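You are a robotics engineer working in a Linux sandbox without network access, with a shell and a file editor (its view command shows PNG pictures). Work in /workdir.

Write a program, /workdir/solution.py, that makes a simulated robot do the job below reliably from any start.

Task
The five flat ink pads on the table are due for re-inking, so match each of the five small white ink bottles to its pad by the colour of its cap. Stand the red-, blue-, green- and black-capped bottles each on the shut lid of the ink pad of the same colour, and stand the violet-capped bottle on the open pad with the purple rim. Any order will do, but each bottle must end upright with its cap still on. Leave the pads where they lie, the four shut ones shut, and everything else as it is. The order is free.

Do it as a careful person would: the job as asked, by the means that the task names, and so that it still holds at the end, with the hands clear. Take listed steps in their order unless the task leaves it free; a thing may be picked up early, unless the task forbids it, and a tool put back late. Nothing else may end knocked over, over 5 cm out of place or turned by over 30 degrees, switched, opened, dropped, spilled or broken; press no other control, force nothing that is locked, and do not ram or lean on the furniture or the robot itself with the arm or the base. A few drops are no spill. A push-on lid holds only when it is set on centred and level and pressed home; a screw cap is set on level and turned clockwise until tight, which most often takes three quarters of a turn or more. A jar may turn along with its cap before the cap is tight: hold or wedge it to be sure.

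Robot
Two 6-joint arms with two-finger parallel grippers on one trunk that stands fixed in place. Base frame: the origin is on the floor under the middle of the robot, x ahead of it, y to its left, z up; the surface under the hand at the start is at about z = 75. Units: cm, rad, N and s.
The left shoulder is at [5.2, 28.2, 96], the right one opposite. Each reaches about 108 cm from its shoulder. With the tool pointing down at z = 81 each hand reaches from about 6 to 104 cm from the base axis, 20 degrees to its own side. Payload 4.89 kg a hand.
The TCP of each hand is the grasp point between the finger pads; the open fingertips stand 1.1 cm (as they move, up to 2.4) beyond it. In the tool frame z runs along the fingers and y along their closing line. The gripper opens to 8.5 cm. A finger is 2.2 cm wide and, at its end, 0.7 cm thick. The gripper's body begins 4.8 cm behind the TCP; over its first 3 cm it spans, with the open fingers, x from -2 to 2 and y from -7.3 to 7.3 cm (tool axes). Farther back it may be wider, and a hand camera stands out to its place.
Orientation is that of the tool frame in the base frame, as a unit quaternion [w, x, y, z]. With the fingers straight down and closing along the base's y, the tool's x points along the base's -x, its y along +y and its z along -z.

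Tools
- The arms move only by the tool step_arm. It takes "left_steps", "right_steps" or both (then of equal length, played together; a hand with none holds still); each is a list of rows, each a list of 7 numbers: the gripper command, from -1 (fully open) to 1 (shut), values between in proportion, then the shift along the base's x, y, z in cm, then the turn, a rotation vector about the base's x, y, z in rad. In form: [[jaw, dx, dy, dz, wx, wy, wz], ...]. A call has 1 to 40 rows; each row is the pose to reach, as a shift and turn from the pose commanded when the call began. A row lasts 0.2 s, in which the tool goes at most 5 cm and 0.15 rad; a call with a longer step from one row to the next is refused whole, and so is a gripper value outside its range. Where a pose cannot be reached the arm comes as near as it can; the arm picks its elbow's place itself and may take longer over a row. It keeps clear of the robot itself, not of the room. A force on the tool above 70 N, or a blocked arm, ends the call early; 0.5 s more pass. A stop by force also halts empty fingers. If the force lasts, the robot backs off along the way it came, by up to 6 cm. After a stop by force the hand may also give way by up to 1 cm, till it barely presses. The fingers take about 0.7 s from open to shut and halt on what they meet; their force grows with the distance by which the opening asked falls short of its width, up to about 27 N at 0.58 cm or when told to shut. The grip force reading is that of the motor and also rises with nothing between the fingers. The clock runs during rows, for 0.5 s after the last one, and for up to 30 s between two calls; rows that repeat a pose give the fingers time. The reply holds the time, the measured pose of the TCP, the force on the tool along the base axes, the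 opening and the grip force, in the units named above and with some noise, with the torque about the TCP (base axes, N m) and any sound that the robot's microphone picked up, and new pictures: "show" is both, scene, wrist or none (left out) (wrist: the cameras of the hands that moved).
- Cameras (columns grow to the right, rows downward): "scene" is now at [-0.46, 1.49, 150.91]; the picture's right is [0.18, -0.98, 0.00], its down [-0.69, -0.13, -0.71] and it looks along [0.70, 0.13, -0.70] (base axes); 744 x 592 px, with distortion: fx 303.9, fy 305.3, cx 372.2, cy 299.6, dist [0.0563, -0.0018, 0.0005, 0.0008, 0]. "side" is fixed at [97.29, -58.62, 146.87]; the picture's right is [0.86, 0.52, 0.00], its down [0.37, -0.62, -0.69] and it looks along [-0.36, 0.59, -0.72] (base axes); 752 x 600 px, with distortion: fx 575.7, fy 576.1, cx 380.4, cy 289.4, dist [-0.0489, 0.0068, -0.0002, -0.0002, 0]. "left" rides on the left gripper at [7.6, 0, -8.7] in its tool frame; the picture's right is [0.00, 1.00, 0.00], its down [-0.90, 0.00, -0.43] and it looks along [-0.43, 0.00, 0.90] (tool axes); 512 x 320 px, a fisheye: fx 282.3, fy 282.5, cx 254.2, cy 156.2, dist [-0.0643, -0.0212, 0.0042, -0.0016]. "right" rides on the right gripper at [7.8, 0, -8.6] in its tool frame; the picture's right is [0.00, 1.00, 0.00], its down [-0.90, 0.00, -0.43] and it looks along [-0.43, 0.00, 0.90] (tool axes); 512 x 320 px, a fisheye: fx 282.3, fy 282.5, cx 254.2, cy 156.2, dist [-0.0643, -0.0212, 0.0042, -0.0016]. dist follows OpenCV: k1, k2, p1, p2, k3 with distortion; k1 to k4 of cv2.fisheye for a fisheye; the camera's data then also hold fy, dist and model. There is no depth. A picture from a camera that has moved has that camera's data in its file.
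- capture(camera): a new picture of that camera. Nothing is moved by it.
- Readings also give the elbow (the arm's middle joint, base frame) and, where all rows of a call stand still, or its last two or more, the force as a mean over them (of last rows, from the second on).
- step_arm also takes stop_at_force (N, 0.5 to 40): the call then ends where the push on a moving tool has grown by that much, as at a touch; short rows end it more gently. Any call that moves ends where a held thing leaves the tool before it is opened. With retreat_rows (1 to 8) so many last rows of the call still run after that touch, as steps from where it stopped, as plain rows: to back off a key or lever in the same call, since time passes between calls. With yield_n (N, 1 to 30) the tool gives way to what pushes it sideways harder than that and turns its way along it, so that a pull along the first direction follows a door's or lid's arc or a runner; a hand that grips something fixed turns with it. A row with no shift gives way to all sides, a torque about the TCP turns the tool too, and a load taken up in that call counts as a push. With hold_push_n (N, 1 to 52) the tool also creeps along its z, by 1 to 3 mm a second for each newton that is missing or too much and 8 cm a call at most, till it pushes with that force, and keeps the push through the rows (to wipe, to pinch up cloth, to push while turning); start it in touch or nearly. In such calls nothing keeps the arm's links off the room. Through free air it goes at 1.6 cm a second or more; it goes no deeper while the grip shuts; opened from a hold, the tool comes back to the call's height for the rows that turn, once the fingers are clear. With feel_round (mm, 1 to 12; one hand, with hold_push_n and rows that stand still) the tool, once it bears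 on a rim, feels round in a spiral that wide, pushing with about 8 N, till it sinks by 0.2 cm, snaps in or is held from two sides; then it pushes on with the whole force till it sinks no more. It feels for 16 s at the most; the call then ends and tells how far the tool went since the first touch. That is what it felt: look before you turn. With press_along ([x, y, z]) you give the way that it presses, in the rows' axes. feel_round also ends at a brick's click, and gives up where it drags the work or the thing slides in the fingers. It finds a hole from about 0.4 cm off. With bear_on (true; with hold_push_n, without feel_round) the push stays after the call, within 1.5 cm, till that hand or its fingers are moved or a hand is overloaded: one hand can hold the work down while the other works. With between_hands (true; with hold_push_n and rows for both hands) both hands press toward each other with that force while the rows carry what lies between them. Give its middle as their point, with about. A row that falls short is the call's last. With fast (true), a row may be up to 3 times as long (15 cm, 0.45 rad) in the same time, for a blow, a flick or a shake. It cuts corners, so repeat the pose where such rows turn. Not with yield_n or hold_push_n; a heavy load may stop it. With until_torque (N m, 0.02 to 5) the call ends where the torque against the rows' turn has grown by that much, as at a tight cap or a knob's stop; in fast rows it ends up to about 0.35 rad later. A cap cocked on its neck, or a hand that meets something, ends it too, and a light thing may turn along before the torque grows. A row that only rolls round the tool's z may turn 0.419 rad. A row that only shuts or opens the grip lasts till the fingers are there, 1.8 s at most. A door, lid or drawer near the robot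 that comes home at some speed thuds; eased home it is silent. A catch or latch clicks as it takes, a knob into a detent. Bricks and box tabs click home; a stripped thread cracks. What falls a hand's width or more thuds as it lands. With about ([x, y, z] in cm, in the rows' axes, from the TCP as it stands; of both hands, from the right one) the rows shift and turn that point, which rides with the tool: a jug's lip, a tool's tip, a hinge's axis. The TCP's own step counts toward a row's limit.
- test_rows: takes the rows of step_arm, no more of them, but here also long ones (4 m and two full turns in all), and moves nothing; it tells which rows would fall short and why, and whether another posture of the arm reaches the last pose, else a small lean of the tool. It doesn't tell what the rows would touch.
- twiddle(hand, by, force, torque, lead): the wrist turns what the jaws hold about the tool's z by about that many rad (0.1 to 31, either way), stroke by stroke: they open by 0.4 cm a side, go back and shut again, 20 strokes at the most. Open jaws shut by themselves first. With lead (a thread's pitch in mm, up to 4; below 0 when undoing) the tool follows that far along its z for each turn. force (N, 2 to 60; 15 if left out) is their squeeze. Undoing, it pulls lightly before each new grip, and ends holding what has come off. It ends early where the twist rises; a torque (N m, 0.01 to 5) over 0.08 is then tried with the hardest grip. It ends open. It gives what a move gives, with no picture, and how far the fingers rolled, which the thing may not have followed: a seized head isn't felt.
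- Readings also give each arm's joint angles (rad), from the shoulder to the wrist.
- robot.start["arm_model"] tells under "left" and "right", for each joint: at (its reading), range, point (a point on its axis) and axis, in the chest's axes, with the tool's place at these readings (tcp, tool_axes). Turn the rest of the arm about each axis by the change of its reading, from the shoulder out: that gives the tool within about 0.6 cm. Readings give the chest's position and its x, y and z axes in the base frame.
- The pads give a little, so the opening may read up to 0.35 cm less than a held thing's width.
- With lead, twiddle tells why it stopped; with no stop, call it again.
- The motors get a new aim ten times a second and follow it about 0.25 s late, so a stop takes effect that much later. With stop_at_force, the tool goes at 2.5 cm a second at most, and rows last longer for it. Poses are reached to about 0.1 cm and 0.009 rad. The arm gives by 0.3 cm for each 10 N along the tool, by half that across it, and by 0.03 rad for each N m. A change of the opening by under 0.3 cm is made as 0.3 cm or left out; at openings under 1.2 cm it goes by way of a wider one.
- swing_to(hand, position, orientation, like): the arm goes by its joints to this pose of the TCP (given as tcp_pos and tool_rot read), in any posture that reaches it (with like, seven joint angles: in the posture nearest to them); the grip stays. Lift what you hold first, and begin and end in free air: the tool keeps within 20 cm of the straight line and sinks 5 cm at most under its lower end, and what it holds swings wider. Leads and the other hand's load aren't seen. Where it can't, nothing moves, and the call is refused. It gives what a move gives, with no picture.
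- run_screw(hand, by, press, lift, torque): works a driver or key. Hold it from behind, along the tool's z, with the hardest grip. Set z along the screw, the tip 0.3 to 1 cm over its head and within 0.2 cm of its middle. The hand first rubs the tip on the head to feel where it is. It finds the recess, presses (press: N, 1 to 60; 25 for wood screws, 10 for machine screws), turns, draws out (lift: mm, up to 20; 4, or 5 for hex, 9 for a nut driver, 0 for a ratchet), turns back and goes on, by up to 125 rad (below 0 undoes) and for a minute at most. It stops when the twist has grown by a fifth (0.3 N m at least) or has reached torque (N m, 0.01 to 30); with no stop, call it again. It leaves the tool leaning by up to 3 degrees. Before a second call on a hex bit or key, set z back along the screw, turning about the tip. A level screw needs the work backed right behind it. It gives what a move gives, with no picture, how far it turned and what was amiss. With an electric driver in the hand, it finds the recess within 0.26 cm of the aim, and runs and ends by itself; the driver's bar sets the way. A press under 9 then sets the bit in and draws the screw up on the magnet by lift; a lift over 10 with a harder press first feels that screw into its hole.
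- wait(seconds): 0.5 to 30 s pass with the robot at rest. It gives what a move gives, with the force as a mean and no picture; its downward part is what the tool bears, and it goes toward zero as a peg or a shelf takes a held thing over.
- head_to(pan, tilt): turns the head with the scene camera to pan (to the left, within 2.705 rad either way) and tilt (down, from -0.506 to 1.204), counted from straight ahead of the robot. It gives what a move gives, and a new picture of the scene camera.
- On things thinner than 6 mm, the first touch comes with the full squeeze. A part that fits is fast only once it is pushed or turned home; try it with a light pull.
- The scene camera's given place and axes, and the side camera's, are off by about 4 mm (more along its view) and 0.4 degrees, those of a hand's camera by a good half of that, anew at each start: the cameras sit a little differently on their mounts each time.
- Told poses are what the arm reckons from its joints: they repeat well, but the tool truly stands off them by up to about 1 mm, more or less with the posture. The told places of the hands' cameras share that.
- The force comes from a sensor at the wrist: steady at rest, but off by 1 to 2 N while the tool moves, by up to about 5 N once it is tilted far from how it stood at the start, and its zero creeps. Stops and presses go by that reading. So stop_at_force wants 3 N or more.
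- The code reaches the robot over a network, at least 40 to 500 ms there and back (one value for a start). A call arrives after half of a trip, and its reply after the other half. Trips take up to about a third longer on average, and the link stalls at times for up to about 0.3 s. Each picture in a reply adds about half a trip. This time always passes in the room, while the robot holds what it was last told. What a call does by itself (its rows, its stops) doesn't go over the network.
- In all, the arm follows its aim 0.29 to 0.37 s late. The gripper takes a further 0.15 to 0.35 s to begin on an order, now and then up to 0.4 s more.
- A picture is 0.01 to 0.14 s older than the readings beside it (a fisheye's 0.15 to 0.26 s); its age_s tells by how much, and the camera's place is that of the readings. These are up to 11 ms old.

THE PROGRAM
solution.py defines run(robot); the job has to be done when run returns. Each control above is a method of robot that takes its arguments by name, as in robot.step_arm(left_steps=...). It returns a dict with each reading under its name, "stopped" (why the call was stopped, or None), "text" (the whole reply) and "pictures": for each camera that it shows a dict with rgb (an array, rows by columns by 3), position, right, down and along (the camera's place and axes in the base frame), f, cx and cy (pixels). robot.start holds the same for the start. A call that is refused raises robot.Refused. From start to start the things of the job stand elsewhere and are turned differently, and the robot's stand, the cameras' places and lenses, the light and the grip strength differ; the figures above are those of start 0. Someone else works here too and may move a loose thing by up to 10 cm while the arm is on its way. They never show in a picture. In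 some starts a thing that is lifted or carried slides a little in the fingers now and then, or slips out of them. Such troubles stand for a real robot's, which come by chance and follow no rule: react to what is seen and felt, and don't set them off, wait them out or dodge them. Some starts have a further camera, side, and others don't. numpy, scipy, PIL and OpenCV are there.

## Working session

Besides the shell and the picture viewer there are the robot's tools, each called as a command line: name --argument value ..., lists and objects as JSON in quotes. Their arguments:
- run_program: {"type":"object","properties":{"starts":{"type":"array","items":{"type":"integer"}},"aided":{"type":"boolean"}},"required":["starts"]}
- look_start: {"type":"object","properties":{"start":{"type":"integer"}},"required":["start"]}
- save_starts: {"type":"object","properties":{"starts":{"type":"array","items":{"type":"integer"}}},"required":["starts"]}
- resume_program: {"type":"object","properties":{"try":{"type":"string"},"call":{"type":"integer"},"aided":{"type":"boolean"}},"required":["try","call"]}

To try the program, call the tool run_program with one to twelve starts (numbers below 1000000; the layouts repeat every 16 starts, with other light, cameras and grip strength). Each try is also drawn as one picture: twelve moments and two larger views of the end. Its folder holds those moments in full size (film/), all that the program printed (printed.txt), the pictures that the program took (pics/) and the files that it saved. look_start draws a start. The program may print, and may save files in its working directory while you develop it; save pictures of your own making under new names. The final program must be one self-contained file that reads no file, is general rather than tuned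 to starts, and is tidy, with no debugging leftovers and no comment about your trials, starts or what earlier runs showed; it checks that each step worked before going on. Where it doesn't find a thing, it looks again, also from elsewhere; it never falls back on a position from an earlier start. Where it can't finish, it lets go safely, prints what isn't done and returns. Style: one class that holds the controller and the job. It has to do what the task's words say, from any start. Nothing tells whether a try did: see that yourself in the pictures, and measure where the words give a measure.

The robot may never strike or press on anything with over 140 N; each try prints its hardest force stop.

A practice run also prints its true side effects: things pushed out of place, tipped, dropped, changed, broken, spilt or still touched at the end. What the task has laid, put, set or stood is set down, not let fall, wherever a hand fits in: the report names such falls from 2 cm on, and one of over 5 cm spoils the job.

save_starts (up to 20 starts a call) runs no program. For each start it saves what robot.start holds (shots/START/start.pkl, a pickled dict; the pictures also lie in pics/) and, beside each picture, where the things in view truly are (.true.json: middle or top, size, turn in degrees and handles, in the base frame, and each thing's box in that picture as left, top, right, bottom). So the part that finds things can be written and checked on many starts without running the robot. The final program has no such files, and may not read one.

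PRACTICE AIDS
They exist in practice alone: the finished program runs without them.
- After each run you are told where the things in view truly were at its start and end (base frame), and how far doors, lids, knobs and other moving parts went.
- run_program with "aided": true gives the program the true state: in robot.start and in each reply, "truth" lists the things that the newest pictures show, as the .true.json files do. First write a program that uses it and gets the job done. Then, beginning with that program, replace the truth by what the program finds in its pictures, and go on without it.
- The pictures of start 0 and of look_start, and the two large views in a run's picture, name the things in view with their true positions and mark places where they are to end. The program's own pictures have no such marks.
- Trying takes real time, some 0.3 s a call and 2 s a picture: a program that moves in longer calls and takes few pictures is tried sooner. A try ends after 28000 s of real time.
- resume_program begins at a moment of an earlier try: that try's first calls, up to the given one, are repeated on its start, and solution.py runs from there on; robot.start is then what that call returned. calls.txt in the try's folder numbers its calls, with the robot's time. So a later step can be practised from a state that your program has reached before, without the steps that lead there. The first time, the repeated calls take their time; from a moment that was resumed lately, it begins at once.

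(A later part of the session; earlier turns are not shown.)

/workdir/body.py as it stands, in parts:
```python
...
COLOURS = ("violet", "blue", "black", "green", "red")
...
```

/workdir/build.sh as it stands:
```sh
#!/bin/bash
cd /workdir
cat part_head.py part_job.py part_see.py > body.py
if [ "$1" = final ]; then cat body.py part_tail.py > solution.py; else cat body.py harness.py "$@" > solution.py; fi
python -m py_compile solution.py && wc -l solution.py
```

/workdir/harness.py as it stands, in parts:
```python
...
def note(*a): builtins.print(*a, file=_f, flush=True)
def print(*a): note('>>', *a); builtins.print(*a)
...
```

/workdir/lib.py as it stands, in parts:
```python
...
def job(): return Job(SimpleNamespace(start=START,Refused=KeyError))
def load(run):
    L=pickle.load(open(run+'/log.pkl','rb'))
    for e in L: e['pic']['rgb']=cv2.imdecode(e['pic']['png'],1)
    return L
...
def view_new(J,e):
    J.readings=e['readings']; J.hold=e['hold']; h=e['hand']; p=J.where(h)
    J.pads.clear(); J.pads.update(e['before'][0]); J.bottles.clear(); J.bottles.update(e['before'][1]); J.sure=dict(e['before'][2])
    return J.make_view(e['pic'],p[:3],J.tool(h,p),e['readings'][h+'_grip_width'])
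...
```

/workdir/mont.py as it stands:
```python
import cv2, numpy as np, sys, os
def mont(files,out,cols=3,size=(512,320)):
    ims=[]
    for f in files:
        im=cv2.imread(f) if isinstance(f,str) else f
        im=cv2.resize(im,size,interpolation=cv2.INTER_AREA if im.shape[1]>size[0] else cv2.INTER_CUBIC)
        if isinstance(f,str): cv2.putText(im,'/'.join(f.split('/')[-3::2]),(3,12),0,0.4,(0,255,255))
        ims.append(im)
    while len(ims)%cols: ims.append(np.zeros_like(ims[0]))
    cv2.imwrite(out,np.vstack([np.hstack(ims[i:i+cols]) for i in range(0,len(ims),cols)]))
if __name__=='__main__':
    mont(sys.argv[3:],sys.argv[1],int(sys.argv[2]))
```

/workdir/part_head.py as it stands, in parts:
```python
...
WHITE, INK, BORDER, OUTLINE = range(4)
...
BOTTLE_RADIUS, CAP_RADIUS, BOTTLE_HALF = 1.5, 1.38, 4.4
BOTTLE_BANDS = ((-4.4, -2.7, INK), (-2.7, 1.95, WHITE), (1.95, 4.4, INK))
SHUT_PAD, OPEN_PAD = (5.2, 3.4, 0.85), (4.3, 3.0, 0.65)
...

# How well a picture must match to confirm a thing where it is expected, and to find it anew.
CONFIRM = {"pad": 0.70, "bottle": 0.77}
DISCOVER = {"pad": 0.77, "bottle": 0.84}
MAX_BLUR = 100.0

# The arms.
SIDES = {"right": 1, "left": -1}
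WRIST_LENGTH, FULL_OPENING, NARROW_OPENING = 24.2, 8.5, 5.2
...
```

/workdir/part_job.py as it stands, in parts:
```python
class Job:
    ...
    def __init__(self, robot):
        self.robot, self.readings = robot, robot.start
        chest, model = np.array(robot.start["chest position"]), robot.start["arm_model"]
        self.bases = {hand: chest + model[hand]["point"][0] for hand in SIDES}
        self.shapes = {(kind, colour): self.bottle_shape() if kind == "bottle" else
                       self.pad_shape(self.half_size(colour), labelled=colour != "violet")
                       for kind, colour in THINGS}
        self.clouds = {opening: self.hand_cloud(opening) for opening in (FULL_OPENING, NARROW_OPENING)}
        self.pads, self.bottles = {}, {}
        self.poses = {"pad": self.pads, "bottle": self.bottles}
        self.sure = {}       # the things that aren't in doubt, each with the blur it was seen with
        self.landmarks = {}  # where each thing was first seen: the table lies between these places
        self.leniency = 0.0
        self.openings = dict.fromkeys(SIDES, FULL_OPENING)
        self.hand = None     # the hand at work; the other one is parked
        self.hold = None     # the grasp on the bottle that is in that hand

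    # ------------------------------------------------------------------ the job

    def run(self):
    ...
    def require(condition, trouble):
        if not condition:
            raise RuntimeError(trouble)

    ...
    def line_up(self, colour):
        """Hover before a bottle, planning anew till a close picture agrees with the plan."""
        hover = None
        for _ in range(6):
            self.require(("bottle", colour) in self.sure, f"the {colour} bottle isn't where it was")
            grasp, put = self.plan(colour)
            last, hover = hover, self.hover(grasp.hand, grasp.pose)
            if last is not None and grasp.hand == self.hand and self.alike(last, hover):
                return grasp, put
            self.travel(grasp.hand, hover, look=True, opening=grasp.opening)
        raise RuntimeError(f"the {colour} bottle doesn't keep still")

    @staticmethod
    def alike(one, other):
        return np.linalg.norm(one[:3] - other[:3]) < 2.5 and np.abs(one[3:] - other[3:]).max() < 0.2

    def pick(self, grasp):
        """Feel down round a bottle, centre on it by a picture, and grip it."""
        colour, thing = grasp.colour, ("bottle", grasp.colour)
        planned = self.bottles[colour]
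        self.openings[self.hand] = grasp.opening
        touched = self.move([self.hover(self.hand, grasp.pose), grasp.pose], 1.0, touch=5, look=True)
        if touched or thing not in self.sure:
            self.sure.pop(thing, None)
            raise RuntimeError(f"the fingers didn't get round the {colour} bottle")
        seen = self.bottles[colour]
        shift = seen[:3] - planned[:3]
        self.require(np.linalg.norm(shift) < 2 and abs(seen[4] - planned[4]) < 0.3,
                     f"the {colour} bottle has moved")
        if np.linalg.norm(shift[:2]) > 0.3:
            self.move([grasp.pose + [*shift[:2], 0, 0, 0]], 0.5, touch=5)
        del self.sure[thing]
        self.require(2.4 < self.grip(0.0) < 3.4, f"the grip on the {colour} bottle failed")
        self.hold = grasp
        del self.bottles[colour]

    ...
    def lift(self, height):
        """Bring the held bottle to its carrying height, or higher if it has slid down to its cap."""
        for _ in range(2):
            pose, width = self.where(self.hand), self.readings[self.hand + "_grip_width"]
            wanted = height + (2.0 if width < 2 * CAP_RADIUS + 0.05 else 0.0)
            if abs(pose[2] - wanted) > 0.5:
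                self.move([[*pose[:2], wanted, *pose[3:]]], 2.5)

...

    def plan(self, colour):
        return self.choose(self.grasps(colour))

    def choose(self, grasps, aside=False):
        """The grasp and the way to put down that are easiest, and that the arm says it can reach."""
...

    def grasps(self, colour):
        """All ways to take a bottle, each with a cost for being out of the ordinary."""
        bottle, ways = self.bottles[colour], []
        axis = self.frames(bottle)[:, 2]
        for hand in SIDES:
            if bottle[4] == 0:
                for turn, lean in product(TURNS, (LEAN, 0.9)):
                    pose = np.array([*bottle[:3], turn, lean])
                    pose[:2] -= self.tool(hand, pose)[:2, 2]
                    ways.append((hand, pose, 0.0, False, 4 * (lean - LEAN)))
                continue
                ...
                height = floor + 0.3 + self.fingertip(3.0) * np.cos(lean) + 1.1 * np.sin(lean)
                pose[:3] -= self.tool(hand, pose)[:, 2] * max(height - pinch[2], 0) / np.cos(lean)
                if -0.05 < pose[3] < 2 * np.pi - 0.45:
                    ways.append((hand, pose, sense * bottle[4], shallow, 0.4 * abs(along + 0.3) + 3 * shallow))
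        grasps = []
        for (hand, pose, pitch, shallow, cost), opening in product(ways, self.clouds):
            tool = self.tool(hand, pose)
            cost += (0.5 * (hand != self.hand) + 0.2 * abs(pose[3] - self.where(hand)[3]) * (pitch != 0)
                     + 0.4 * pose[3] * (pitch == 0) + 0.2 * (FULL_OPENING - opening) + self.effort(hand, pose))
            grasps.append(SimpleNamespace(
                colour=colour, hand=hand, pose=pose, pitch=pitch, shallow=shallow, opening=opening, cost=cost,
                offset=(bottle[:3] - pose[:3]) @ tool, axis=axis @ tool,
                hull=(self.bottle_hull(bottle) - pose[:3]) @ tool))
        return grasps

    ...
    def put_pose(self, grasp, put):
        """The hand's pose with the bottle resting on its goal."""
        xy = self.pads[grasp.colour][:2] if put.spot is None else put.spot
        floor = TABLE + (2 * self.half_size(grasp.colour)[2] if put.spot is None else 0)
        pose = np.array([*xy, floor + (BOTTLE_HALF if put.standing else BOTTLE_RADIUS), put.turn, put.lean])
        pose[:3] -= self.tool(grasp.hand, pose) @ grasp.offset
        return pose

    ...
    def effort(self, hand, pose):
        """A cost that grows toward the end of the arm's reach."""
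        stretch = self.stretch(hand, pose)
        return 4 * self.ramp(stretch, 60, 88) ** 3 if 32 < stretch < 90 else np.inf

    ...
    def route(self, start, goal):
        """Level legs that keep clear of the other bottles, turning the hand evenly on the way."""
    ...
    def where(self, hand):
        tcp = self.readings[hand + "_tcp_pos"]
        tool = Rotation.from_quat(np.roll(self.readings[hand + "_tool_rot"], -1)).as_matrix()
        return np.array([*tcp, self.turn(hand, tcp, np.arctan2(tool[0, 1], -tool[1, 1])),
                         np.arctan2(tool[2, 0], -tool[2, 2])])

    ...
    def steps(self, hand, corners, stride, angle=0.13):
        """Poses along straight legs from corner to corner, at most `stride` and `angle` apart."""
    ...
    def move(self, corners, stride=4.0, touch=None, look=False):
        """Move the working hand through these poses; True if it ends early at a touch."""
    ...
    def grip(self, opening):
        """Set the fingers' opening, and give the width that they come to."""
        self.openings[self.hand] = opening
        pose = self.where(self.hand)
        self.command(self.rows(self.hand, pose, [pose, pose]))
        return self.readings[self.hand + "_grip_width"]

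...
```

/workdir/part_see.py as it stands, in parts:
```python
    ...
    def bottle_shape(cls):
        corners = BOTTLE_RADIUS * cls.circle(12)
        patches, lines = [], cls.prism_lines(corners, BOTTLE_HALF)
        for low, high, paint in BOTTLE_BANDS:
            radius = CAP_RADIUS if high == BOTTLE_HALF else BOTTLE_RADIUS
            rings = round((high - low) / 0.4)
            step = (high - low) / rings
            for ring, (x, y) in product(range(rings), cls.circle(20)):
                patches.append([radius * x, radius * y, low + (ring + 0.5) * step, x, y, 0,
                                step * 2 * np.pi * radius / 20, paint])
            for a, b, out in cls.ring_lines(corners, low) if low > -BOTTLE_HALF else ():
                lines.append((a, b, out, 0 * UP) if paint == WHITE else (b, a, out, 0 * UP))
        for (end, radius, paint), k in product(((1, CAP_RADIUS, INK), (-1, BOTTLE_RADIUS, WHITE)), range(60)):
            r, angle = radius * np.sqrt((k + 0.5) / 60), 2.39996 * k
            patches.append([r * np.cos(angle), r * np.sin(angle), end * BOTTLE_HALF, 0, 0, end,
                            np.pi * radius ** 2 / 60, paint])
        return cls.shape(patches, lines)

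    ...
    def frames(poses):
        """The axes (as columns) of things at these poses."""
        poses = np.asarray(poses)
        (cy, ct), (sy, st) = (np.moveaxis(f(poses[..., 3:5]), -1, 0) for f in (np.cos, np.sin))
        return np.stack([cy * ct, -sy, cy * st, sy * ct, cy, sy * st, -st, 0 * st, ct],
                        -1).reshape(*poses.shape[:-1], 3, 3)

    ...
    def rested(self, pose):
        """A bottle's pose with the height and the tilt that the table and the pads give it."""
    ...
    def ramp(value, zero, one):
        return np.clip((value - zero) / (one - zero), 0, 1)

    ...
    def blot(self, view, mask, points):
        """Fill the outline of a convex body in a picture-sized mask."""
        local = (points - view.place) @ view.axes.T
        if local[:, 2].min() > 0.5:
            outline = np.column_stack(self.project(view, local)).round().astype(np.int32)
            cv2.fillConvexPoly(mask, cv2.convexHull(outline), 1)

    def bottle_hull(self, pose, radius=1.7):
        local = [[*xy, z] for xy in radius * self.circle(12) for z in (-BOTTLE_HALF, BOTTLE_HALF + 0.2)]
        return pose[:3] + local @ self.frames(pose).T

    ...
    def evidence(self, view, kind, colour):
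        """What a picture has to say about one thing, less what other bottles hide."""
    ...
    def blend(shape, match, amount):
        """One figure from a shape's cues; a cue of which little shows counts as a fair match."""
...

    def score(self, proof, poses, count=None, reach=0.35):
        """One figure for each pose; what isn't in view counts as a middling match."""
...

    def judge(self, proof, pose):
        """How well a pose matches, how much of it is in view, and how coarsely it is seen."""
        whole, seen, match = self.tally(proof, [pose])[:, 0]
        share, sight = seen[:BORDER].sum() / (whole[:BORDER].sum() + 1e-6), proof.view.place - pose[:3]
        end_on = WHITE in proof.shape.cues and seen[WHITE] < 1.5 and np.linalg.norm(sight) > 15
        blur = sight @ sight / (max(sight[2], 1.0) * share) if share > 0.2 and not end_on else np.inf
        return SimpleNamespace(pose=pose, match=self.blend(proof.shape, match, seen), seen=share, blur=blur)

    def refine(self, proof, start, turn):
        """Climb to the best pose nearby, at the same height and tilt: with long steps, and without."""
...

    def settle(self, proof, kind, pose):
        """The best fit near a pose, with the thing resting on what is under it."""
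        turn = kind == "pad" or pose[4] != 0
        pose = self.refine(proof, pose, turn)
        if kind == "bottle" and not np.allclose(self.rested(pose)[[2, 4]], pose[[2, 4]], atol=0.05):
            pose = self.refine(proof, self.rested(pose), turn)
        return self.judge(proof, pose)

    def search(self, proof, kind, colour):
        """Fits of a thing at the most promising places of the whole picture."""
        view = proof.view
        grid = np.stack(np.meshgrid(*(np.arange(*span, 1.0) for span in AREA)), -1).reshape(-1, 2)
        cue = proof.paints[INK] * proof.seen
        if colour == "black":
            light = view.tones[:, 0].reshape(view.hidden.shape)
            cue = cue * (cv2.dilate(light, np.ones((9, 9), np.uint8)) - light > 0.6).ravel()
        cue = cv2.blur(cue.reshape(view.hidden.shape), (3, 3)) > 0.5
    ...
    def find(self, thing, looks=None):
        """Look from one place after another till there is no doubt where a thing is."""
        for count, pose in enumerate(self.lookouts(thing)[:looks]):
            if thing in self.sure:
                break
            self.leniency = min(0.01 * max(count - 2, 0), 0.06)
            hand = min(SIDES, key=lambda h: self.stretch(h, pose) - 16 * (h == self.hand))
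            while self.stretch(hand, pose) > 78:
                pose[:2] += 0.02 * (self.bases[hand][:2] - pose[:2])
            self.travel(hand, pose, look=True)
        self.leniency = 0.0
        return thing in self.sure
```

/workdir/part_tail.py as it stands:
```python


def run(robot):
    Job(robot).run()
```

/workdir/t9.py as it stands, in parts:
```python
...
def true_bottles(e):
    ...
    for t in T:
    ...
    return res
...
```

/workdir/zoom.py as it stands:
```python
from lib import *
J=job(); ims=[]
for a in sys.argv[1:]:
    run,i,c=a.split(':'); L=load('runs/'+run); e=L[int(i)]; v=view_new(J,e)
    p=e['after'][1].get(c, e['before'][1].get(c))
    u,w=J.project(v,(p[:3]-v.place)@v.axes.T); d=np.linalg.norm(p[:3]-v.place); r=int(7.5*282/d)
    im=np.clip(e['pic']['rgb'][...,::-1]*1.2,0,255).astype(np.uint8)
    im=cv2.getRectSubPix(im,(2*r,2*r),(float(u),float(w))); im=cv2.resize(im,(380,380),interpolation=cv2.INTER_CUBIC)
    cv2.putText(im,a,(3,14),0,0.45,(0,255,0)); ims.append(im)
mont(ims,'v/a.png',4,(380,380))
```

```bash
cd /workdir; python - <<'E'
import re
s=open('part_head.py').read()
s=s.replace("BOTTLE_BANDS = ((-4.4, -2.7, INK), (-2.7, 1.95, WHITE), (1.95, 4.4, INK))","BOTTLE_BANDS = ((-4.4, -3.7, WHITE), (-3.7, -2.5, INK), (-2.5, 1.85, WHITE), (1.85, 4.4, INK))")
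open('part_head.py','w').write(s)
E
./build.sh
cat > t10.py <<'E'
from lib import *
from t9 import true_bottles
from multiprocessing import Pool
OLD=((-4.4, -2.7, INK), (-2.7, 1.95, WHITE), (1.95, 4.4, INK))
import lib
def one(run):
    res=[]; Jn=job(); keep=lib.BOTTLE_BANDS; lib.BOTTLE_BANDS=OLD; Jo=job(); lib.BOTTLE_BANDS=keep
    for i,e in enumerate(load(run)):
        TB=true_bottles(e); v=view_new(Jn,e); view_new(Jo,e)
        for c,p in e['after'][1].items():
            if not TB or ('bottle',c) not in e['after'][2]: continue
            q=min(TB,key=lambda t:np.linalg.norm(t[:2]-p[:2]))
            if np.linalg.norm(q[:2]-p[:2])>1.5 or q[4]>2.5: continue
            q=Jn.rested(q); row=[run[5:],i,c,q[4]>0]
            pr=Jn.evidence(v,'bottle',c)
            if Jn.judge(pr,q).blur>100: continue
            for J in (Jo,Jn):
                pr=J.evidence(v,'bottle',c); f=J.settle(pr,'bottle',q)
                g=f.pose.copy()
                if g[4]: g[3]+=np.pi; g=J.rested(g)
                else: g[4]=np.pi
                g=J.judge(pr,J.refine(pr,g,q[4]>0))
                row+=[f.match,g.match,np.linalg.norm(f.pose[:2]-q[:2]),(f.pose[:2]-q[:2])@(q[:2]-v.place[:2])/np.linalg.norm(q[:2]-v.place[:2])]
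            res.append(row+[f.blur,f.seen])
    return res
if __name__=='__main__':
    R=sum(Pool(8).map(one,sorted(glob.glob('runs/007_*'))+['runs/006_start0']),[]); pickle.dump(R,open('r10.pkl','wb'))
    for lie in (False,True):
      for blk in (False,True):
        A=np.array([r[4:] for r in R if r[3]==lie and (r[2]=='black')==blk]); print('lying',lie,'black',blk,len(A))
        for n,k in(('old',0),('new',4)):
            print('  ',n,'match',np.percentile(A[:,k],[0,2,10,50]),'margin',np.percentile(A[:,k]-A[:,k+1],[0,2,10,50]),'err',np.percentile(A[:,k+2],[50,90,100]),'bias %.2f'%A[:,k+3].mean())
E
nproc; time python t10.py
```

```text
948 solution.py
2
lying False black False 499
   old match [0.74 0.81 0.85 0.91] margin [-0.02  0.03  0.08  0.2 ] err [0.27 0.62 1.14] bias 0.12
   new match [0.71 0.78 0.82 0.86] margin [-0.08 -0.02  0.08  0.23] err [0.26 0.6  1.06] bias 0.07
lying False black True 87
   old match [0.8  0.8  0.84 0.93] margin [-0.09 -0.07 -0.01  0.08] err [0.25 0.65 1.2 ] bias 0.10
   new match [0.76 0.78 0.82 0.87] margin [-0.09 -0.03  0.    0.14] err [0.26 0.65 0.97] bias 0.02
lying True black False 15
   old match [0.85 0.86 0.88 0.92] margin [0.08 0.08 0.08 0.1 ] err [0.25 0.44 0.45] bias 0.00
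   new match [0.93 0.93 0.94 0.96] margin [0.17 0.17 0.18 0.22] err [0.32 0.48 0.53] bias -0.05
lying True black True 3
   old match [0.9  0.9  0.9  0.91] margin [0.03 0.03 0.04 0.06] err [0.15 0.2  0.21] bias 0.01
   new match [0.96 0.96 0.96 0.97] margin [0.19 0.19 0.19 0.2 ] err [0.17 0.18 0.18] bias -0.08
real	0m25.228s
user	0m44.948s
sys	0m1.471s
```

```bash
cd /workdir; sed -i 's/for a, b, out in cls.ring_lines(corners, low) if low > -BOTTLE_HALF else ():/for a, b, out in cls.ring_lines(corners, low) if low > -3 else ():/' part_see.py; ./build.sh; python t10.py
```

```text
948 solution.py
lying False black False 499
   old match [0.74 0.81 0.85 0.91] margin [-0.02  0.03  0.08  0.2 ] err [0.27 0.62 1.14] bias 0.12
   new match [0.79 0.82 0.86 0.91] margin [0.02 0.06 0.11 0.23] err [0.25 0.57 1.06] bias 0.07
lying False black True 87
   old match [0.8  0.8  0.84 0.93] margin [-0.09 -0.07 -0.01  0.08] err [0.25 0.65 1.2 ] bias 0.10
   new match [0.78 0.8  0.83 0.92] margin [-0.08 -0.05 -0.02  0.11] err [0.24 0.71 1.04] bias 0.06
lying True black False 15
   old match [0.85 0.86 0.88 0.92] margin [0.08 0.08 0.08 0.1 ] err [0.25 0.44 0.45] bias 0.00
   new match [0.94 0.95 0.96 0.97] margin [0.11 0.11 0.13 0.16] err [0.32 0.42 0.48] bias -0.05
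lying True black True 3
   old match [0.9  0.9  0.9  0.91] margin [0.03 0.03 0.04 0.06] err [0.15 0.2  0.21] bias 0.01
   new match [0.96 0.96 0.96 0.97] margin [0.1  0.1  0.1  0.13] err [0.17 0.18 0.18] bias -0.08
```

```bash
cd /workdir; cat > t11.py <<'E'
from lib import *
J=job(); L=load('runs/007_start19')
for i,e in enumerate(L):
    if i<26: continue
    v=view_new(J,e); c='black'; q=J.rested(np.array([*e['after'][0][c][:2],0,0,0])); pr=J.evidence(v,'bottle',c)
    if J.judge(pr,q).blur>130: continue
    f=J.settle(pr,'bottle',q); g=f.pose.copy(); g[4]=np.pi; g=J.judge(pr,J.refine(pr,g,False))
    S=[s for s in J.search(pr,'bottle',c) if s.blur<100 and s.seen>0.7]
    print(i,e['caller'][-1],'%.2f %.2f blur %.0f'%(f.match,g.match,f.blur),f.pose[:2]-q[:2],g.pose[:2]-q[:2],[(round(s.match,2),s.pose) for s in S if s.match>0.76])
R=pickle.load(open('r10.pkl','rb'))
for r in R:
    if not r[3] and r[8]-r[9]<0.0: print(r[:3],np.array(r[8:]))
E
python t11.py
```

```text
26 deliver 0.72 0.90 blur 38 [ 0.41 -0.31] [-0.19 -0.16] [(np.float64(0.76), array([ 70.45, -20.21,  78.2 ,   3.16,   1.57]))]
27 travel 0.66 0.85 blur 32 [0.07 0.1 ] [-0.15  0.25] []
28 travel 0.62 0.86 blur 33 [-0.3   0.22] [ 0.04 -0.19] [(np.float64(0.78), array([ 70.76, -19.14,  78.2 ,   3.63,   1.57]))]
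29 travel 0.56 0.73 blur 40 [-0.07 -0.48] [-0.07 -0.17] []
30 travel 0.76 0.93 blur 72 [ 0.   -0.15] [-0.22 -0.08] [(np.float64(0.81), array([ 69.22, -18.92,  78.2 ,   1.72,   1.57])), (np.float64(0.8), array([ 69.78, -24.57,  77.43,   1.56,   1.35]))]
33 travel 0.66 0.86 blur 44 [0.17 0.17] [-0.13 -0.05] [(np.float64(0.76), array([ 70.55, -18.83,  78.2 ,   4.15,   1.57]))]
35 travel 0.68 0.92 blur 42 [-0.22 -0.22] [ 0.02 -0.05] []
37 travel 0.89 0.93 blur 99 [0. 0.] [ 0.   -0.15] []
41 carry 0.79 0.96 blur 39 [-0.3  -0.75] [-0.16 -0.05] [(np.float64(0.81), array([ 67. , -29. ,  79.4,   0. ,   0. ])), (np.float64(0.79), array([ 69.08, -19.71,  81.1 ,   0.  ,   0.  ])), (np.float64(0.83), array([ 68.62, -20.23,  78.2 ,   1.3 ,   1.57])), (np.float64(0.76), array([ 69.2 , -22.1 ,  78.05,   4.7 ,   1.95]))]
42 lower 0.90 0.95 blur 78 [-0.24 -0.72] [-0.39 -0.57] [(np.float64(0.77), array([ 68.68, -19.88,  78.2 ,   1.3 ,   1.57])), (np.float64(0.82), array([ 67.31, -27.62,  76.5 ,   4.45,   1.57]))]
50 travel 0.78 0.94 blur 67 [-0.72 -0.72] [-0.42 -0.27] [(np.float64(0.78), array([ 68.62, -19.62,  81.1 ,   0.  ,   0.  ])), (np.float64(0.82), array([ 63.85, -27.23,  76.5 ,   0.97,   1.57])), (np.float64(0.83), array([ 67.85, -20.  ,  78.2 ,   4.22,   1.57]))]
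51 travel 0.63 0.66 blur 30 [-3.15 -1.05] [-2.63 -1.13] []
52 travel 0.80 0.96 blur 66 [-0.07 -0.83] [-0.07 -0.23] [(np.float64(0.79), array([ 71.52, -15.59,  81.1 ,   0.  ,   0.  ])), (np.float64(0.8), array([ 69.17, -19.55,  81.1 ,   0.  ,   0.  ])), (np.float64(0.85), array([ 69.38, -20.07,  78.2 ,   4.88,   1.57])), (np.float64(0.8), array([ 69.7 , -28.07,  76.5 ,   4.91,   1.57]))]
['007_start16', 11, 'black'] [ 0.78  0.84  0.34 -0.32 50.17  0.53]
['007_start16', 12, 'black'] [ 0.82  0.84  0.53 -0.45 29.66  0.85]
['007_start17', 14, 'black'] [ 0.87  0.9   0.18 -0.17 36.88  1.  ]
['007_start18', 11, 'black'] [ 0.86  0.9   0.54  0.53 35.28  1.  ]
['007_start19', 13, 'black'] [ 0.84  0.85  0.22  0.21 34.88  0.73]
['007_start19', 14, 'black'] [ 0.84  0.88  0.21  0.19 27.15  0.86]
['007_start20', 3, 'black'] [ 0.93  0.93  0.17  0.15 72.3   0.28]
['007_start21', 14, 'black'] [ 0.9   0.91  0.17  0.05 32.7   1.  ]
['007_start22', 11, 'black'] [ 0.83  0.91  0.18  0.13 57.62  0.47]
['007_start22', 12, 'black'] [ 0.78  0.83  0.4   0.28 34.51  0.75]
['007_start23', 11, 'black'] [ 0.82  0.86  0.47  0.47 37.57  1.  ]
['007_start23', 12, 'black'] [ 0.87  0.89  0.15  0.13 60.56  0.65]
['006_start0', 12, 'black'] [ 0.81  0.86  0.76 -0.02 43.83  0.62]
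['006_start0', 13, 'black'] [ 0.81  0.85  0.76 -0.02 43.83  0.62]
```

```bash
cd /workdir; python zoom.py 007_start16:12:black 007_start17:14:black 007_start18:11:black 007_start19:14:black 007_start21:14:black 007_start22:12:black 007_start23:11:black 006_start0:12:black 007_start19:41:black 007_start19:52:black 007_start19:37:black 007_start19:42:black
```

```text
(no output)
```

View /workdir/v/a.png

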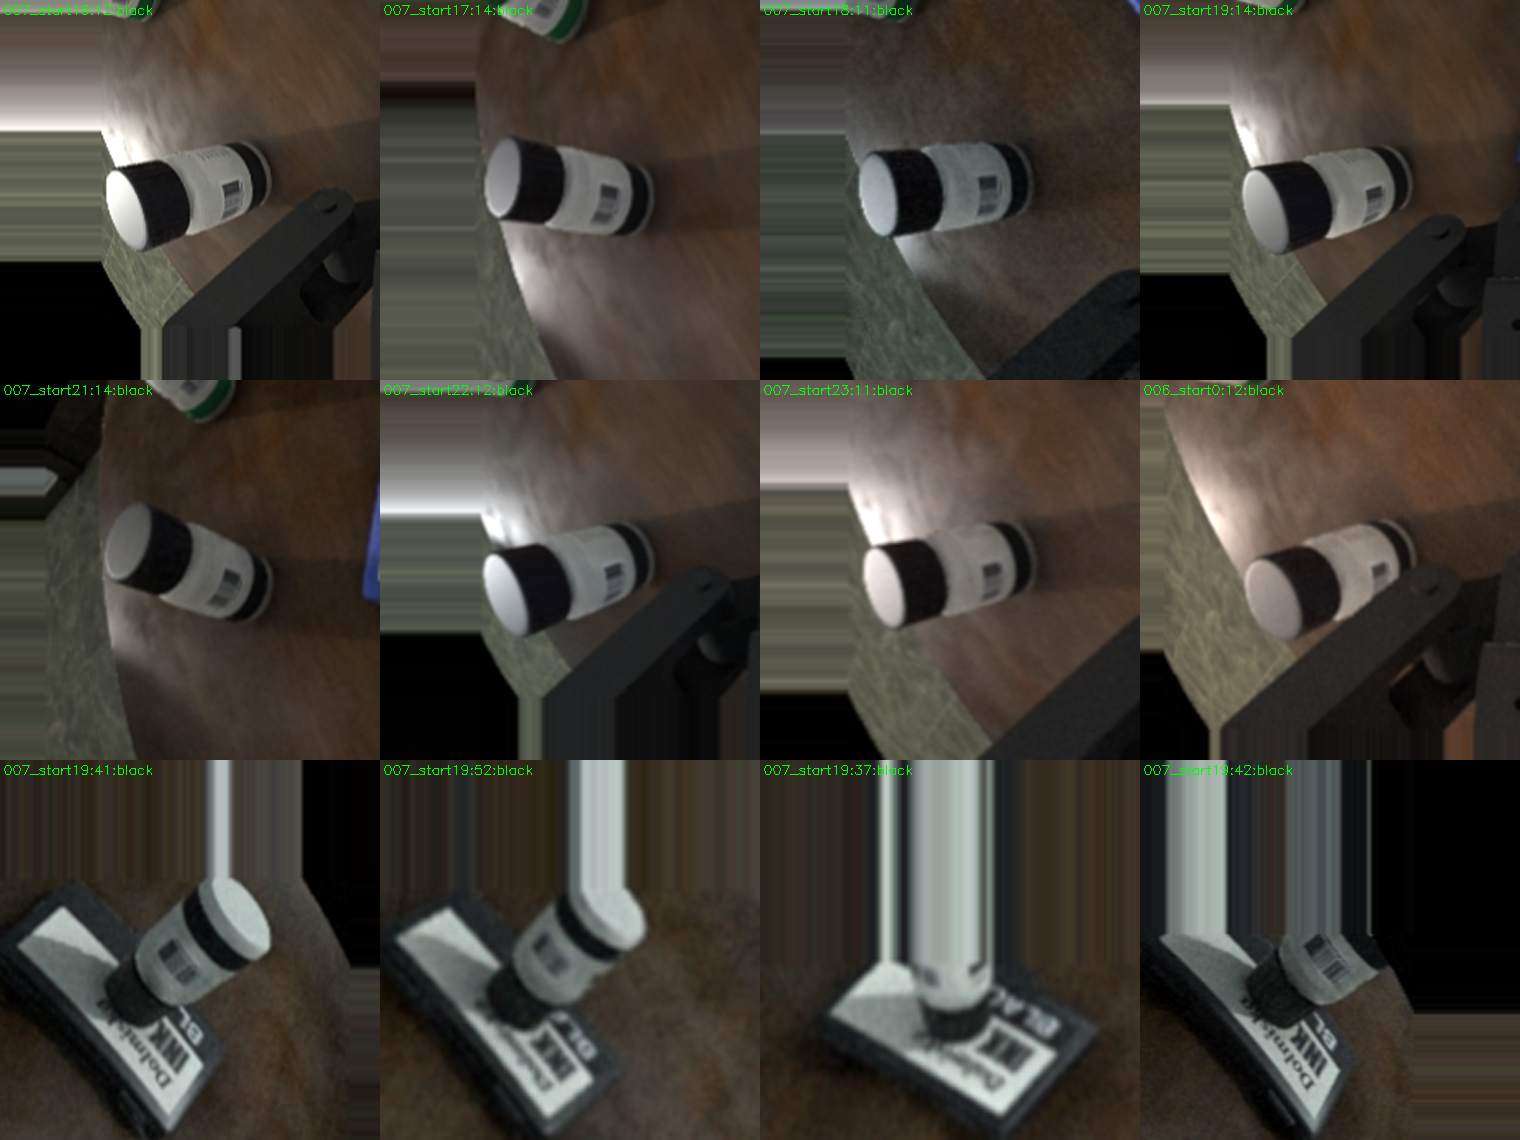

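```bash
cd /workdir; python - <<'E'
s=open('part_see.py').read()
old=s[s.index("    def settle("):s.index("    def search(")]
new='''    def settle(self, proof, kind, pose):
        """The best fit near a pose: resting on what is under it and, if lying, either way round."""
        lying, tops = pose[4] != 0, []
        for _ in range(1 + lying):
            pose = self.refine(proof, pose, lying or kind == "pad")
            if kind == "bottle" and not np.allclose(self.rested(pose)[[2, 4]], pose[[2, 4]], atol=0.05):
                pose = self.refine(proof, self.rested(pose), lying)
            tops.append(pose)
            pose = np.array([*pose[:3], pose[3] + np.pi, np.pi - pose[4]])
        return self.judge(proof, tops[self.score(proof, tops).argmax()])

'''
s=s.replace(old,new); open('part_see.py','w').write(s)
E
./build.sh
cat > t12.py <<'E'
from lib import *
from t9 import true_bottles
from multiprocessing import Pool
def one(run):
    res=[]; J=job()
    for i,e in enumerate(load(run)):
        if e['hold'] or e['caller'][-1]=='pick' or i<5: continue
        TB=true_bottles(e); v=view_new(J,e)
        J.pads.update(e['after'][0]); J.bottles.update(e['after'][1])
        for c in COLOURS:
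            if ('bottle',c) not in e['after'][2]: continue
            p=J.bottles[c]; pr=J.evidence(v,'bottle',c)
            m=np.zeros_like(v.hidden); J.blot(v,m,J.bottle_hull(p,2.0)); pr.seen=pr.seen*(1-m.ravel())
            for f in J.search(pr,'bottle',c):
                if f.seen>0.7 and f.blur<100: res.append((run[5:],i,c,f.match,f.pose,f.blur,f.seen))
    return res
if __name__=='__main__':
    R=sum(Pool(2).map(one,[r for r in sorted(glob.glob('runs/007_*'))+['runs/006_start0'] if '19' not in r]),[]); pickle.dump(R,open('r12.pkl','wb'))
    for c in COLOURS:
        for lie in(0,1):
            A=sorted([r for r in R if r[2]==c and (r[4][4]>0)==lie],key=lambda r:-r[3])
            print(c,lie,len(A),np.array([r[3] for r in A[:12]]),[f'{r[0]}:{r[1]}' for r in A[:3]])
E
time python t12.py
```

```text
951 solution.py
violet 0 17 [0.65 0.56 0.53 0.5  0.47 0.39 0.38 0.38 0.33 0.33 0.32 0.29] ['007_start21:6', '007_start23:32', '007_start18:15']
violet 1 11 [0.57 0.54 0.44 0.44 0.42 0.41 0.38 0.37 0.32 0.23 0.17] ['007_start21:18', '007_start21:5', '007_start18:33']
blue 0 25 [0.78 0.77 0.68 0.66 0.64 0.63 0.61 0.6  0.6  0.58 0.57 0.56] ['007_start21:11', '007_start21:11', '007_start21:34']
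blue 1 83 [0.8  0.79 0.79 0.79 0.79 0.77 0.77 0.77 0.76 0.75 0.75 0.74] ['007_start18:33', '007_start21:24', '007_start16:7']
black 0 78 [0.8  0.8  0.78 0.77 0.77 0.77 0.76 0.76 0.76 0.76 0.75 0.74] ['007_start16:8', '006_start0:35', '006_start0:30']
black 1 99 [0.85 0.84 0.81 0.81 0.81 0.78 0.78 0.77 0.77 0.77 0.76 0.76] ['007_start17:36', '007_start22:34', '007_start20:36']
green 0 52 [0.8  0.78 0.76 0.76 0.72 0.71 0.7  0.7  0.68 0.67 0.67 0.65] ['007_start21:48', '007_start21:47', '007_start21:39']
green 1 91 [0.83 0.81 0.79 0.78 0.78 0.78 0.77 0.77 0.76 0.76 0.75 0.75] ['006_start0:14', '007_start16:13', '007_start17:23']
red 0 18 [0.76 0.74 0.74 0.66 0.65 0.62 0.62 0.61 0.6  0.56 0.54 0.53] ['006_start0:34', '006_start0:34', '007_start21:49']
red 1 30 [0.83 0.83 0.8  0.8  0.78 0.77 0.76 0.76 0.75 0.75 0.75 0.75] ['007_start22:20', '007_start22:20', '007_start18:8']
real	1m30.293s
user	2m53.562s
sys	0m2.797s
```

```bash
cd /workdir; python - <<'E'
def sub(f,a,b):
    s=open(f).read(); assert s.count(a)==1,(f,a,s.count(a)); open(f,'w').write(s.replace(a,b))
sub('part_head.py','''# How well a picture must match to confirm a thing where it is expected, and to find it anew.
CONFIRM = {"pad": 0.70, "bottle": 0.77}
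DISCOVER = {"pad": 0.77, "bottle": 0.84}
MAX_BLUR = 100.0
''','''# How well a picture must match to confirm a thing where it is expected, and to find it anew.
# A pad's label looks a little like a lying bottle, so that has to match better.
CONFIRM = {"pad": 0.70, "bottle": 0.77}
DISCOVER = {"pad": 0.77, "bottle": 0.84}
LYING_HANDICAP = 0.04
MAX_BLUR = 100.0
''')
sub('part_see.py','''        return SimpleNamespace(pose=pose, match=self.blend(proof.shape, match, seen), seen=share, blur=blur)
''','''        return SimpleNamespace(pose=pose, seen=share, blur=blur,
                               match=self.blend(proof.shape, match, seen) - LYING_HANDICAP * (pose[4] != 0))
''')
sub('part_see.py',"self.leniency = min(0.01 * max(count - 2, 0), 0.06)","self.leniency = 0.03 * self.ramp(count, 2, 12)")
sub('part_job.py','''        self.require(np.linalg.norm(shift) < 2 and abs(seen[4] - planned[4]) < 0.3,
''','''        self.require(np.linalg.norm(shift) < 2 and self.frames(seen)[:, 2] @ self.frames(planned)[:, 2] > 0.95,
''')
sub('part_job.py','''        self.hold = None     # the grasp on the bottle that is in that hand
''','''        self.hold = None     # the grasp on the bottle that is in that hand
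        self.tried = []      # the last grasp aimed at in each attempt, so that the next one differs
''')
sub('part_job.py','''        hover = None
        for _ in range(6):
            self.require(("bottle", colour) in self.sure, f"the {colour} bottle isn't where it was")
            grasp, put = self.plan(colour)
            last, hover = hover, self.hover(grasp.hand, grasp.pose)
''','''        hover, earlier = None, self.tried
        for _ in range(6):
            self.require(("bottle", colour) in self.sure, f"the {colour} bottle isn't where it was")
            grasp, put = self.choose(self.grasps(colour, earlier))
            self.tried = earlier + [grasp]
            last, hover = hover, self.hover(grasp.hand, grasp.pose)
''')
sub('part_job.py','''    def plan(self, colour):
        return self.choose(self.grasps(colour))

''','')
sub('part_job.py','''    def grasps(self, colour):
        """All ways to take a bottle, each with a cost for being out of the ordinary."""
''','''    def grasps(self, colour, tried):
        """All ways to take a bottle, each with a cost for being out of the ordinary or tried before."""
''')
sub('part_job.py','''                     + 0.4 * pose[3] * (pitch == 0) + 0.2 * (FULL_OPENING - opening) + self.effort(hand, pose))
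''','''                     + 0.4 * pose[3] * (pitch == 0) + 0.2 * (FULL_OPENING - opening) + self.effort(hand, pose)
                     + 2 * sum(old.hand == hand and self.alike(old.pose, pose, 1.0, 0.6) for old in tried))
''')
sub('part_job.py','''    def alike(one, other):
        return np.linalg.norm(one[:3] - other[:3]) < 2.5 and np.abs(one[3:] - other[3:]).max() < 0.2
''','''    def alike(one, other, distance=2.5, angle=0.2):
        return np.linalg.norm(one[:3] - other[:3]) < distance and np.abs(one[3:] - other[3:]).max() < angle
''')
E
cat > sc_drop.py <<'E'
class Scenario(Dev):
    """Lets bottles go in mid-air, as a slip would."""
    N = 3
    def __init__(s, robot):
        super().__init__(robot)
        s.rng = np.random.default_rng(int(abs(np.asarray(robot.start['pictures']['scene']['rgb']).astype(int).sum())) + SEED)
        s.drops = set(s.rng.choice(COLOURS, s.N, replace=False))
    def carry(s, put):
        c = s.hold.colour
        if c not in s.drops: return super().carry(put)
        s.drops.remove(c); s.lift(put.height)
        a, g = s.where(s.hand), s.put_pose(s.hold, put)
        P = s.steps(s.hand, s.route(a, g), 1.0); p = P[int(s.rng.uniform(0.3, 1.0) * len(P))].copy()
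        p[:2] += s.rng.normal(0, 1.0, 2); p[4] += s.rng.choice([-0.55, 0.5]); p[2] -= 1
        s.move([p], 2.5); s.hold = None; s.grip(FULL_OPENING); note('>> DROP', c, p)
        s.bottles[c] = s.rested(np.array([*s.where(s.hand)[:3], 0, 0]))
        raise RuntimeError(f'the {c} bottle was dropped')
SEED = 0
E
./build.sh sc_drop.py
```

```text
972 solution.py
```

run_program --starts '[24,25,26,27]' --aided true

```text
start 24: the program ran to its end; ended at 370 s after 146 calls; force stops 0; side effects: none; picture: runs/008_start24/film.png
truly, at the start (base frame, cm): roll-on pad ink middle [55.0, -10.0, 79.2], turned -90.0 degrees; hinged ink pad middle [67.2, 34.2, 75.6], turned -92.0 degrees; roll-on pad ink middle [55.0, -22.0, 79.2], turned -90.0 degrees; hinged ink pad middle [68.6, 8.9, 75.6], turned -171.0 degrees; roll-on pad ink middle [55.0, 26.0, 79.2], turned -90.0 degrees; hinged ink pad middle [67.2, -4.2, 75.6], turned -34.0 degrees; roll-on pad ink middle [55.0, 14.0, 79.2], turned -90.0 degrees; hinged ink pad middle [69.0, -26.6, 75.6], turned -172.0 degrees; roll-on pad ink middle [55.0, 2.0, 79.2], turned -90.0 degrees; stamp pad middle [86.4, -6.1, 75.7], turned -10.0 degrees; ink bottle cap middle [55.0, 26.0, 82.5], turned -90.0 degrees; ink bottle cap middle [55.0, -22.0, 82.5], turned -90.0 degrees; ink bottle cap middle [55.0, -10.0, 82.5], turned -90.0 degrees; ink bottle cap middle [55.0, 14.0, 82.5], turned -90.0 degrees; red ink pad lid middle [67.1, 34.2, 76.4], turned to -0.0 degrees (shut 0.0, open 125.0); ink bottle cap middle [55.0, 2.0, 82.5], turned -90.0 degrees
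truly, at the end (base frame, cm): roll-on pad ink middle [66.7, 34.3, 80.9], turned 175.0 degrees; hinged ink pad middle [67.2, 34.2, 75.6], turned -92.0 degrees; roll-on pad ink middle [68.4, 8.8, 80.9], turned -74.0 degrees; hinged ink pad middle [68.6, 8.9, 75.6], turned -171.0 degrees; roll-on pad ink middle [67.0, -4.3, 80.9], turned 133.0 degrees; hinged ink pad middle [67.3, -4.3, 75.6], turned -34.0 degrees; roll-on pad ink middle [68.6, -26.8, 80.9], turned -128.0 degrees; hinged ink pad middle [69.0, -26.7, 75.6], turned -172.0 degrees; roll-on pad ink middle [86.0, -5.7, 80.4], turned -136.0 degrees; stamp pad middle [86.4, -6.1, 75.7], turned -10.0 degrees; ink bottle cap middle [66.7, 34.3, 84.1], turned 175.0 degrees
truly, parts that move: red ink pad lid turns from 0 (shut) to 125 (open) degrees: -0 at the start, -0 to -0 on the way, -0 at the end; blue ink pad lid turns from 0 (shut) to 125 (open) degrees: -0 at the start, -0 to -0 on the way, -0 at the end; green ink pad lid turns from 0 (shut) to 125 (open) degrees: -0 at the start, -0 to -0 on the way, -0 at the end; black ink pad lid turns from 0 (shut) to 125 (open) degrees: -0 at the start, -0 to -0 on the way, -0 at the end
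Setback: the black bottle was dropped
Setback: the green bottle was dropped
Setback: the fingers didn't get round the green bottle
Setback: the red bottle was dropped
Setback: the red bottle slipped from the fingers
All five bottles stand on their pads.

start 25: the program ran to its end; ended at 1179 s after 401 calls; force stops 0; side effects: black inker on the floor; black inker/cap on the floor; red inker was dropped, not set down; picture: runs/008_start25/film.png
truly, at the start (base frame, cm): roll-on pad ink middle [60.0, -10.0, 79.2], turned -90.0 degrees; hinged ink pad middle [69.5, 24.4, 75.6], turned -28.0 degrees; roll-on pad ink middle [60.0, -22.0, 79.2], turned -90.0 degrees; hinged ink pad middle [74.7, 9.4, 75.6], turned 95.0 degrees; roll-on pad ink middle [60.0, 26.0, 79.2], turned -90.0 degrees; hinged ink pad middle [76.7, -8.9, 75.6], turned -29.0 degrees; roll-on pad ink middle [60.0, 14.0, 79.2], turned -90.0 degrees; hinged ink pad middle [62.2, -32.2, 75.6], turned 89.0 degrees; roll-on pad ink middle [60.0, 2.0, 79.2], turned -90.0 degrees; stamp pad middle [89.4, -20.4, 75.7], turned 93.0 degrees; ink bottle cap middle [60.0, 26.0, 82.5], turned -90.0 degrees; ink bottle cap middle [60.0, 14.0, 82.5], turned -90.0 degrees; ink bottle cap middle [60.0, -22.0, 82.5], turned -90.0 degrees; ink bottle cap middle [60.0, -10.0, 82.5], turned -90.0 degrees; ink bottle cap middle [60.0, 2.0, 82.5], turned -90.0 degrees; red ink pad lid middle [69.5, 24.3, 76.4], turned to -0.0 degrees (shut 0.0, open 125.0)
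truly, at the end (base frame, cm): roll-on pad ink middle [76.5, 2.7, 76.5], turned 97.0 degrees; hinged ink pad middle [69.5, 24.4, 75.6], turned -28.0 degrees; roll-on pad ink middle [74.6, 9.3, 80.9], turned -102.0 degrees; hinged ink pad middle [74.7, 9.4, 75.6], turned 95.0 degrees; roll-on pad ink middle [76.7, -8.9, 80.9], turned -109.0 degrees; hinged ink pad middle [76.7, -8.9, 75.6], turned -29.0 degrees; roll-on pad ink middle [36.6, -24.3, 1.5], turned -67.0 degrees; hinged ink pad middle [62.2, -32.2, 75.6], turned 89.0 degrees; roll-on pad ink middle [89.8, -20.3, 80.4], turned 2.0 degrees; stamp pad middle [89.4, -20.4, 75.7], turned 93.0 degrees
truly, parts that move: red ink pad lid turns from 0 (shut) to 125 (open) degrees: -0 at the start, -0 to -0 on the way, -0 at the end; blue ink pad lid turns from 0 (shut) to 125 (open) degrees: -0 at the start, -0 to -0 on the way, -0 at the end; black ink pad lid turns from 0 (shut) to 125 (open) degrees: -0 at the start, -0 to -0 on the way, -0 at the end; green ink pad lid turns from 0 (shut) to 125 (open) degrees: -0 at the start, -0 to -0 on the way, -0 at the end; phrase stamp wheel turns from 0 (shut) to 270 (open) degrees: 0 at the start, 0 to 0 on the way, 0 at the end
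Setback: the violet bottle slipped from the fingers
Setback: there is no way to move the violet bottle
Setback: there is no way to move the violet bottle
Setback: there is no way to move the violet bottle
Setback: the black bottle was dropped
Setback: the black bottle isn't to be seen
Setback: the black bottle isn't to be seen
Setback: the black bottle isn't to be seen
Setback: the red bottle was dropped
Setback: there is no way to move the red bottle
Setback: there is no way to move the red bottle
Setback: there is no way to move the red bottle
Setback: the fingers didn't get round the violet bottle
Setback: the fingers didn't get round the violet bottle
Setback: the right arm was stopped: stopped in row 5 (right hand): the arm was blocked; the commanded pose is now the measured one
Setback: the black bottle isn't to be seen
Setback: the black bottle isn't to be seen
Setback: the black bottle isn't to be seen
Setback: the black bottle isn't to be seen
Setback: there is no way to move the red bottle
Setback: there is no way to move the red bottle
Setback: there is no way to move the red bottle
Setback: there is no way to move the red bottle
Not on its pad: the bottle for black, red.

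start 26: the program ran to its end; ended at 473 s after 189 calls; force stops 0; side effects: none; picture: runs/008_start26/film.png
truly, at the start (base frame, cm): roll-on pad ink middle [60.0, -10.0, 79.2], turned -90.0 degrees; hinged ink pad middle [69.9, 27.6, 75.6], turned -75.0 degrees; roll-on pad ink middle [60.0, -22.0, 79.2], turned -90.0 degrees; hinged ink pad middle [70.3, 3.9, 75.6], turned 53.0 degrees; roll-on pad ink middle [60.0, 26.0, 79.2], turned -90.0 degrees; hinged ink pad middle [69.2, -11.2, 75.6], turned 3.0 degrees; roll-on pad ink middle [60.0, 14.0, 79.2], turned -90.0 degrees; hinged ink pad middle [65.2, -32.8, 75.6], turned -53.0 degrees; roll-on pad ink middle [60.0, 2.0, 79.2], turned -90.0 degrees; stamp pad middle [91.1, -13.5, 75.7], turned 92.0 degrees; ink bottle cap middle [60.0, -22.0, 82.5], turned -90.0 degrees; ink bottle cap middle [60.0, 26.0, 82.5], turned -90.0 degrees; ink bottle cap middle [60.0, 14.0, 82.5], turned -90.0 degrees; ink bottle cap middle [60.0, -10.0, 82.5], turned -90.0 degrees; red ink pad lid middle [69.8, 27.6, 76.4], turned to -0.0 degrees (shut 0.0, open 125.0); black ink pad lid middle [65.1, -32.9, 76.4], turned to -0.0 degrees (shut 0.0, open 125.0)
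truly, at the end (base frame, cm): roll-on pad ink middle [69.7, 27.7, 80.9], turned -9.0 degrees; hinged ink pad middle [69.9, 27.6, 75.6], turned -75.0 degrees; roll-on pad ink middle [70.0, 3.8, 80.9], turned 14.0 degrees; hinged ink pad middle [70.3, 3.9, 75.6], turned 53.0 degrees; roll-on pad ink middle [69.0, -11.1, 80.9], turned -20.0 degrees; hinged ink pad middle [69.2, -11.2, 75.6], turned 3.0 degrees; roll-on pad ink middle [65.1, -32.7, 80.9], turned 23.0 degrees; hinged ink pad middle [65.2, -32.8, 75.6], turned -53.0 degrees; roll-on pad ink middle [91.1, -12.9, 80.4], turned -139.0 degrees; stamp pad middle [91.1, -13.5, 75.7], turned 92.0 degrees; ink bottle cap middle [65.1, -32.7, 84.1], turned 23.0 degrees
truly, parts that move: red ink pad lid turns from 0 (shut) to 125 (open) degrees: -0 at the start, -0 to -0 on the way, -0 at the end; black ink pad lid turns from 0 (shut) to 125 (open) degrees: -0 at the start, -0 to -0 on the way, -0 at the end; blue ink pad lid turns from 0 (shut) to 125 (open) degrees: -0 at the start, -0 to -0 on the way, -0 at the end; green ink pad lid turns from 0 (shut) to 125 (open) degrees: -0 at the start, -0 to -0 on the way, -0 at the end
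Setback: the blue bottle was dropped
Setback: the black bottle was dropped
Setback: the green bottle was dropped
Setback: the green bottle slipped from the fingers
Setback: the green bottle slipped from the fingers
Setback: the red bottle slipped from the fingers
Setback: the left arm fell short
Setback: the left arm fell short
Setback: the left arm fell short
Setback: the left arm fell short
Setback: the left arm fell short
Setback: the left arm fell short
All five bottles stand on their pads.

start 27: the program ran to its end; ended at 317 s after 127 calls; force stops 0; side effects: blue inker was dropped, not set down; picture: runs/008_start27/film.png
truly, at the start (base frame, cm): roll-on pad ink middle [65.0, -10.0, 79.2], turned -90.0 degrees; hinged ink pad middle [76.0, 27.2, 75.6], turned 19.0 degrees; roll-on pad ink middle [65.0, -22.0, 79.2], turned -90.0 degrees; hinged ink pad middle [83.2, 5.2, 75.6], turned 84.0 degrees; roll-on pad ink middle [65.0, 26.0, 79.2], turned -90.0 degrees; hinged ink pad middle [77.4, -10.5, 75.6], turned 32.0 degrees; roll-on pad ink middle [65.0, 14.0, 79.2], turned -90.0 degrees; hinged ink pad middle [76.0, -34.8, 75.6], turned 142.0 degrees; roll-on pad ink middle [65.0, 2.0, 79.2], turned -90.0 degrees; stamp pad middle [89.6, -15.4, 75.7], turned -92.0 degrees; ink bottle cap middle [65.0, 14.0, 82.5], turned -90.0 degrees; ink bottle cap middle [65.0, 26.0, 82.5], turned -90.0 degrees; ink bottle cap middle [65.0, -22.0, 82.5], turned -90.0 degrees; ink bottle cap middle [65.0, 2.0, 82.5], turned -90.0 degrees; ink bottle cap middle [65.0, -10.0, 82.5], turned -90.0 degrees; black ink pad lid middle [76.0, -34.8, 76.4], turned to -0.0 degrees (shut 0.0, open 125.0)
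truly, at the end (base frame, cm): roll-on pad ink middle [75.9, 27.3, 80.9], turned -8.0 degrees; hinged ink pad middle [76.0, 27.2, 75.6], turned 19.0 degrees; roll-on pad ink middle [95.0, -0.1, 76.5], turned 173.0 degrees; hinged ink pad middle [83.3, 5.3, 75.6], turned 84.0 degrees; roll-on pad ink middle [77.7, -10.5, 80.9], turned 152.0 degrees; hinged ink pad middle [77.4, -10.5, 75.6], turned 33.0 degrees; roll-on pad ink middle [76.8, -34.5, 80.9], turned -128.0 degrees; hinged ink pad middle [76.9, -34.8, 75.6], turned 142.0 degrees; roll-on pad ink middle [89.4, -15.4, 80.4], turned 42.0 degrees; stamp pad middle [89.6, -15.4, 75.7], turned -92.0 degrees
truly, parts that move: black ink pad lid turns from 0 (shut) to 125 (open) degrees: -0 at the start, -0 to -0 on the way, -0 at the end; red ink pad lid turns from 0 (shut) to 125 (open) degrees: -0 at the start, -0 to -0 on the way, -0 at the end; blue ink pad lid turns from 0 (shut) to 125 (open) degrees: -0 at the start, -0 to -0 on the way, -0 at the end; green ink pad lid turns from 0 (shut) to 125 (open) degrees: -0 at the start, -0 to -0 on the way, -0 at the end
Setback: the violet bottle was dropped
Setback: the blue bottle was dropped
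Setback: there is no way to move the blue bottle
Setback: there is no way to move the blue bottle
Setback: there is no way to move the blue bottle
Setback: the green bottle was dropped
Setback: there is no way to move the blue bottle
Setback: there is no way to move the blue bottle
Setback: there is no way to move the blue bottle
Setback: there is no way to move the blue bottle
Not on its pad: the bottle for blue.
```

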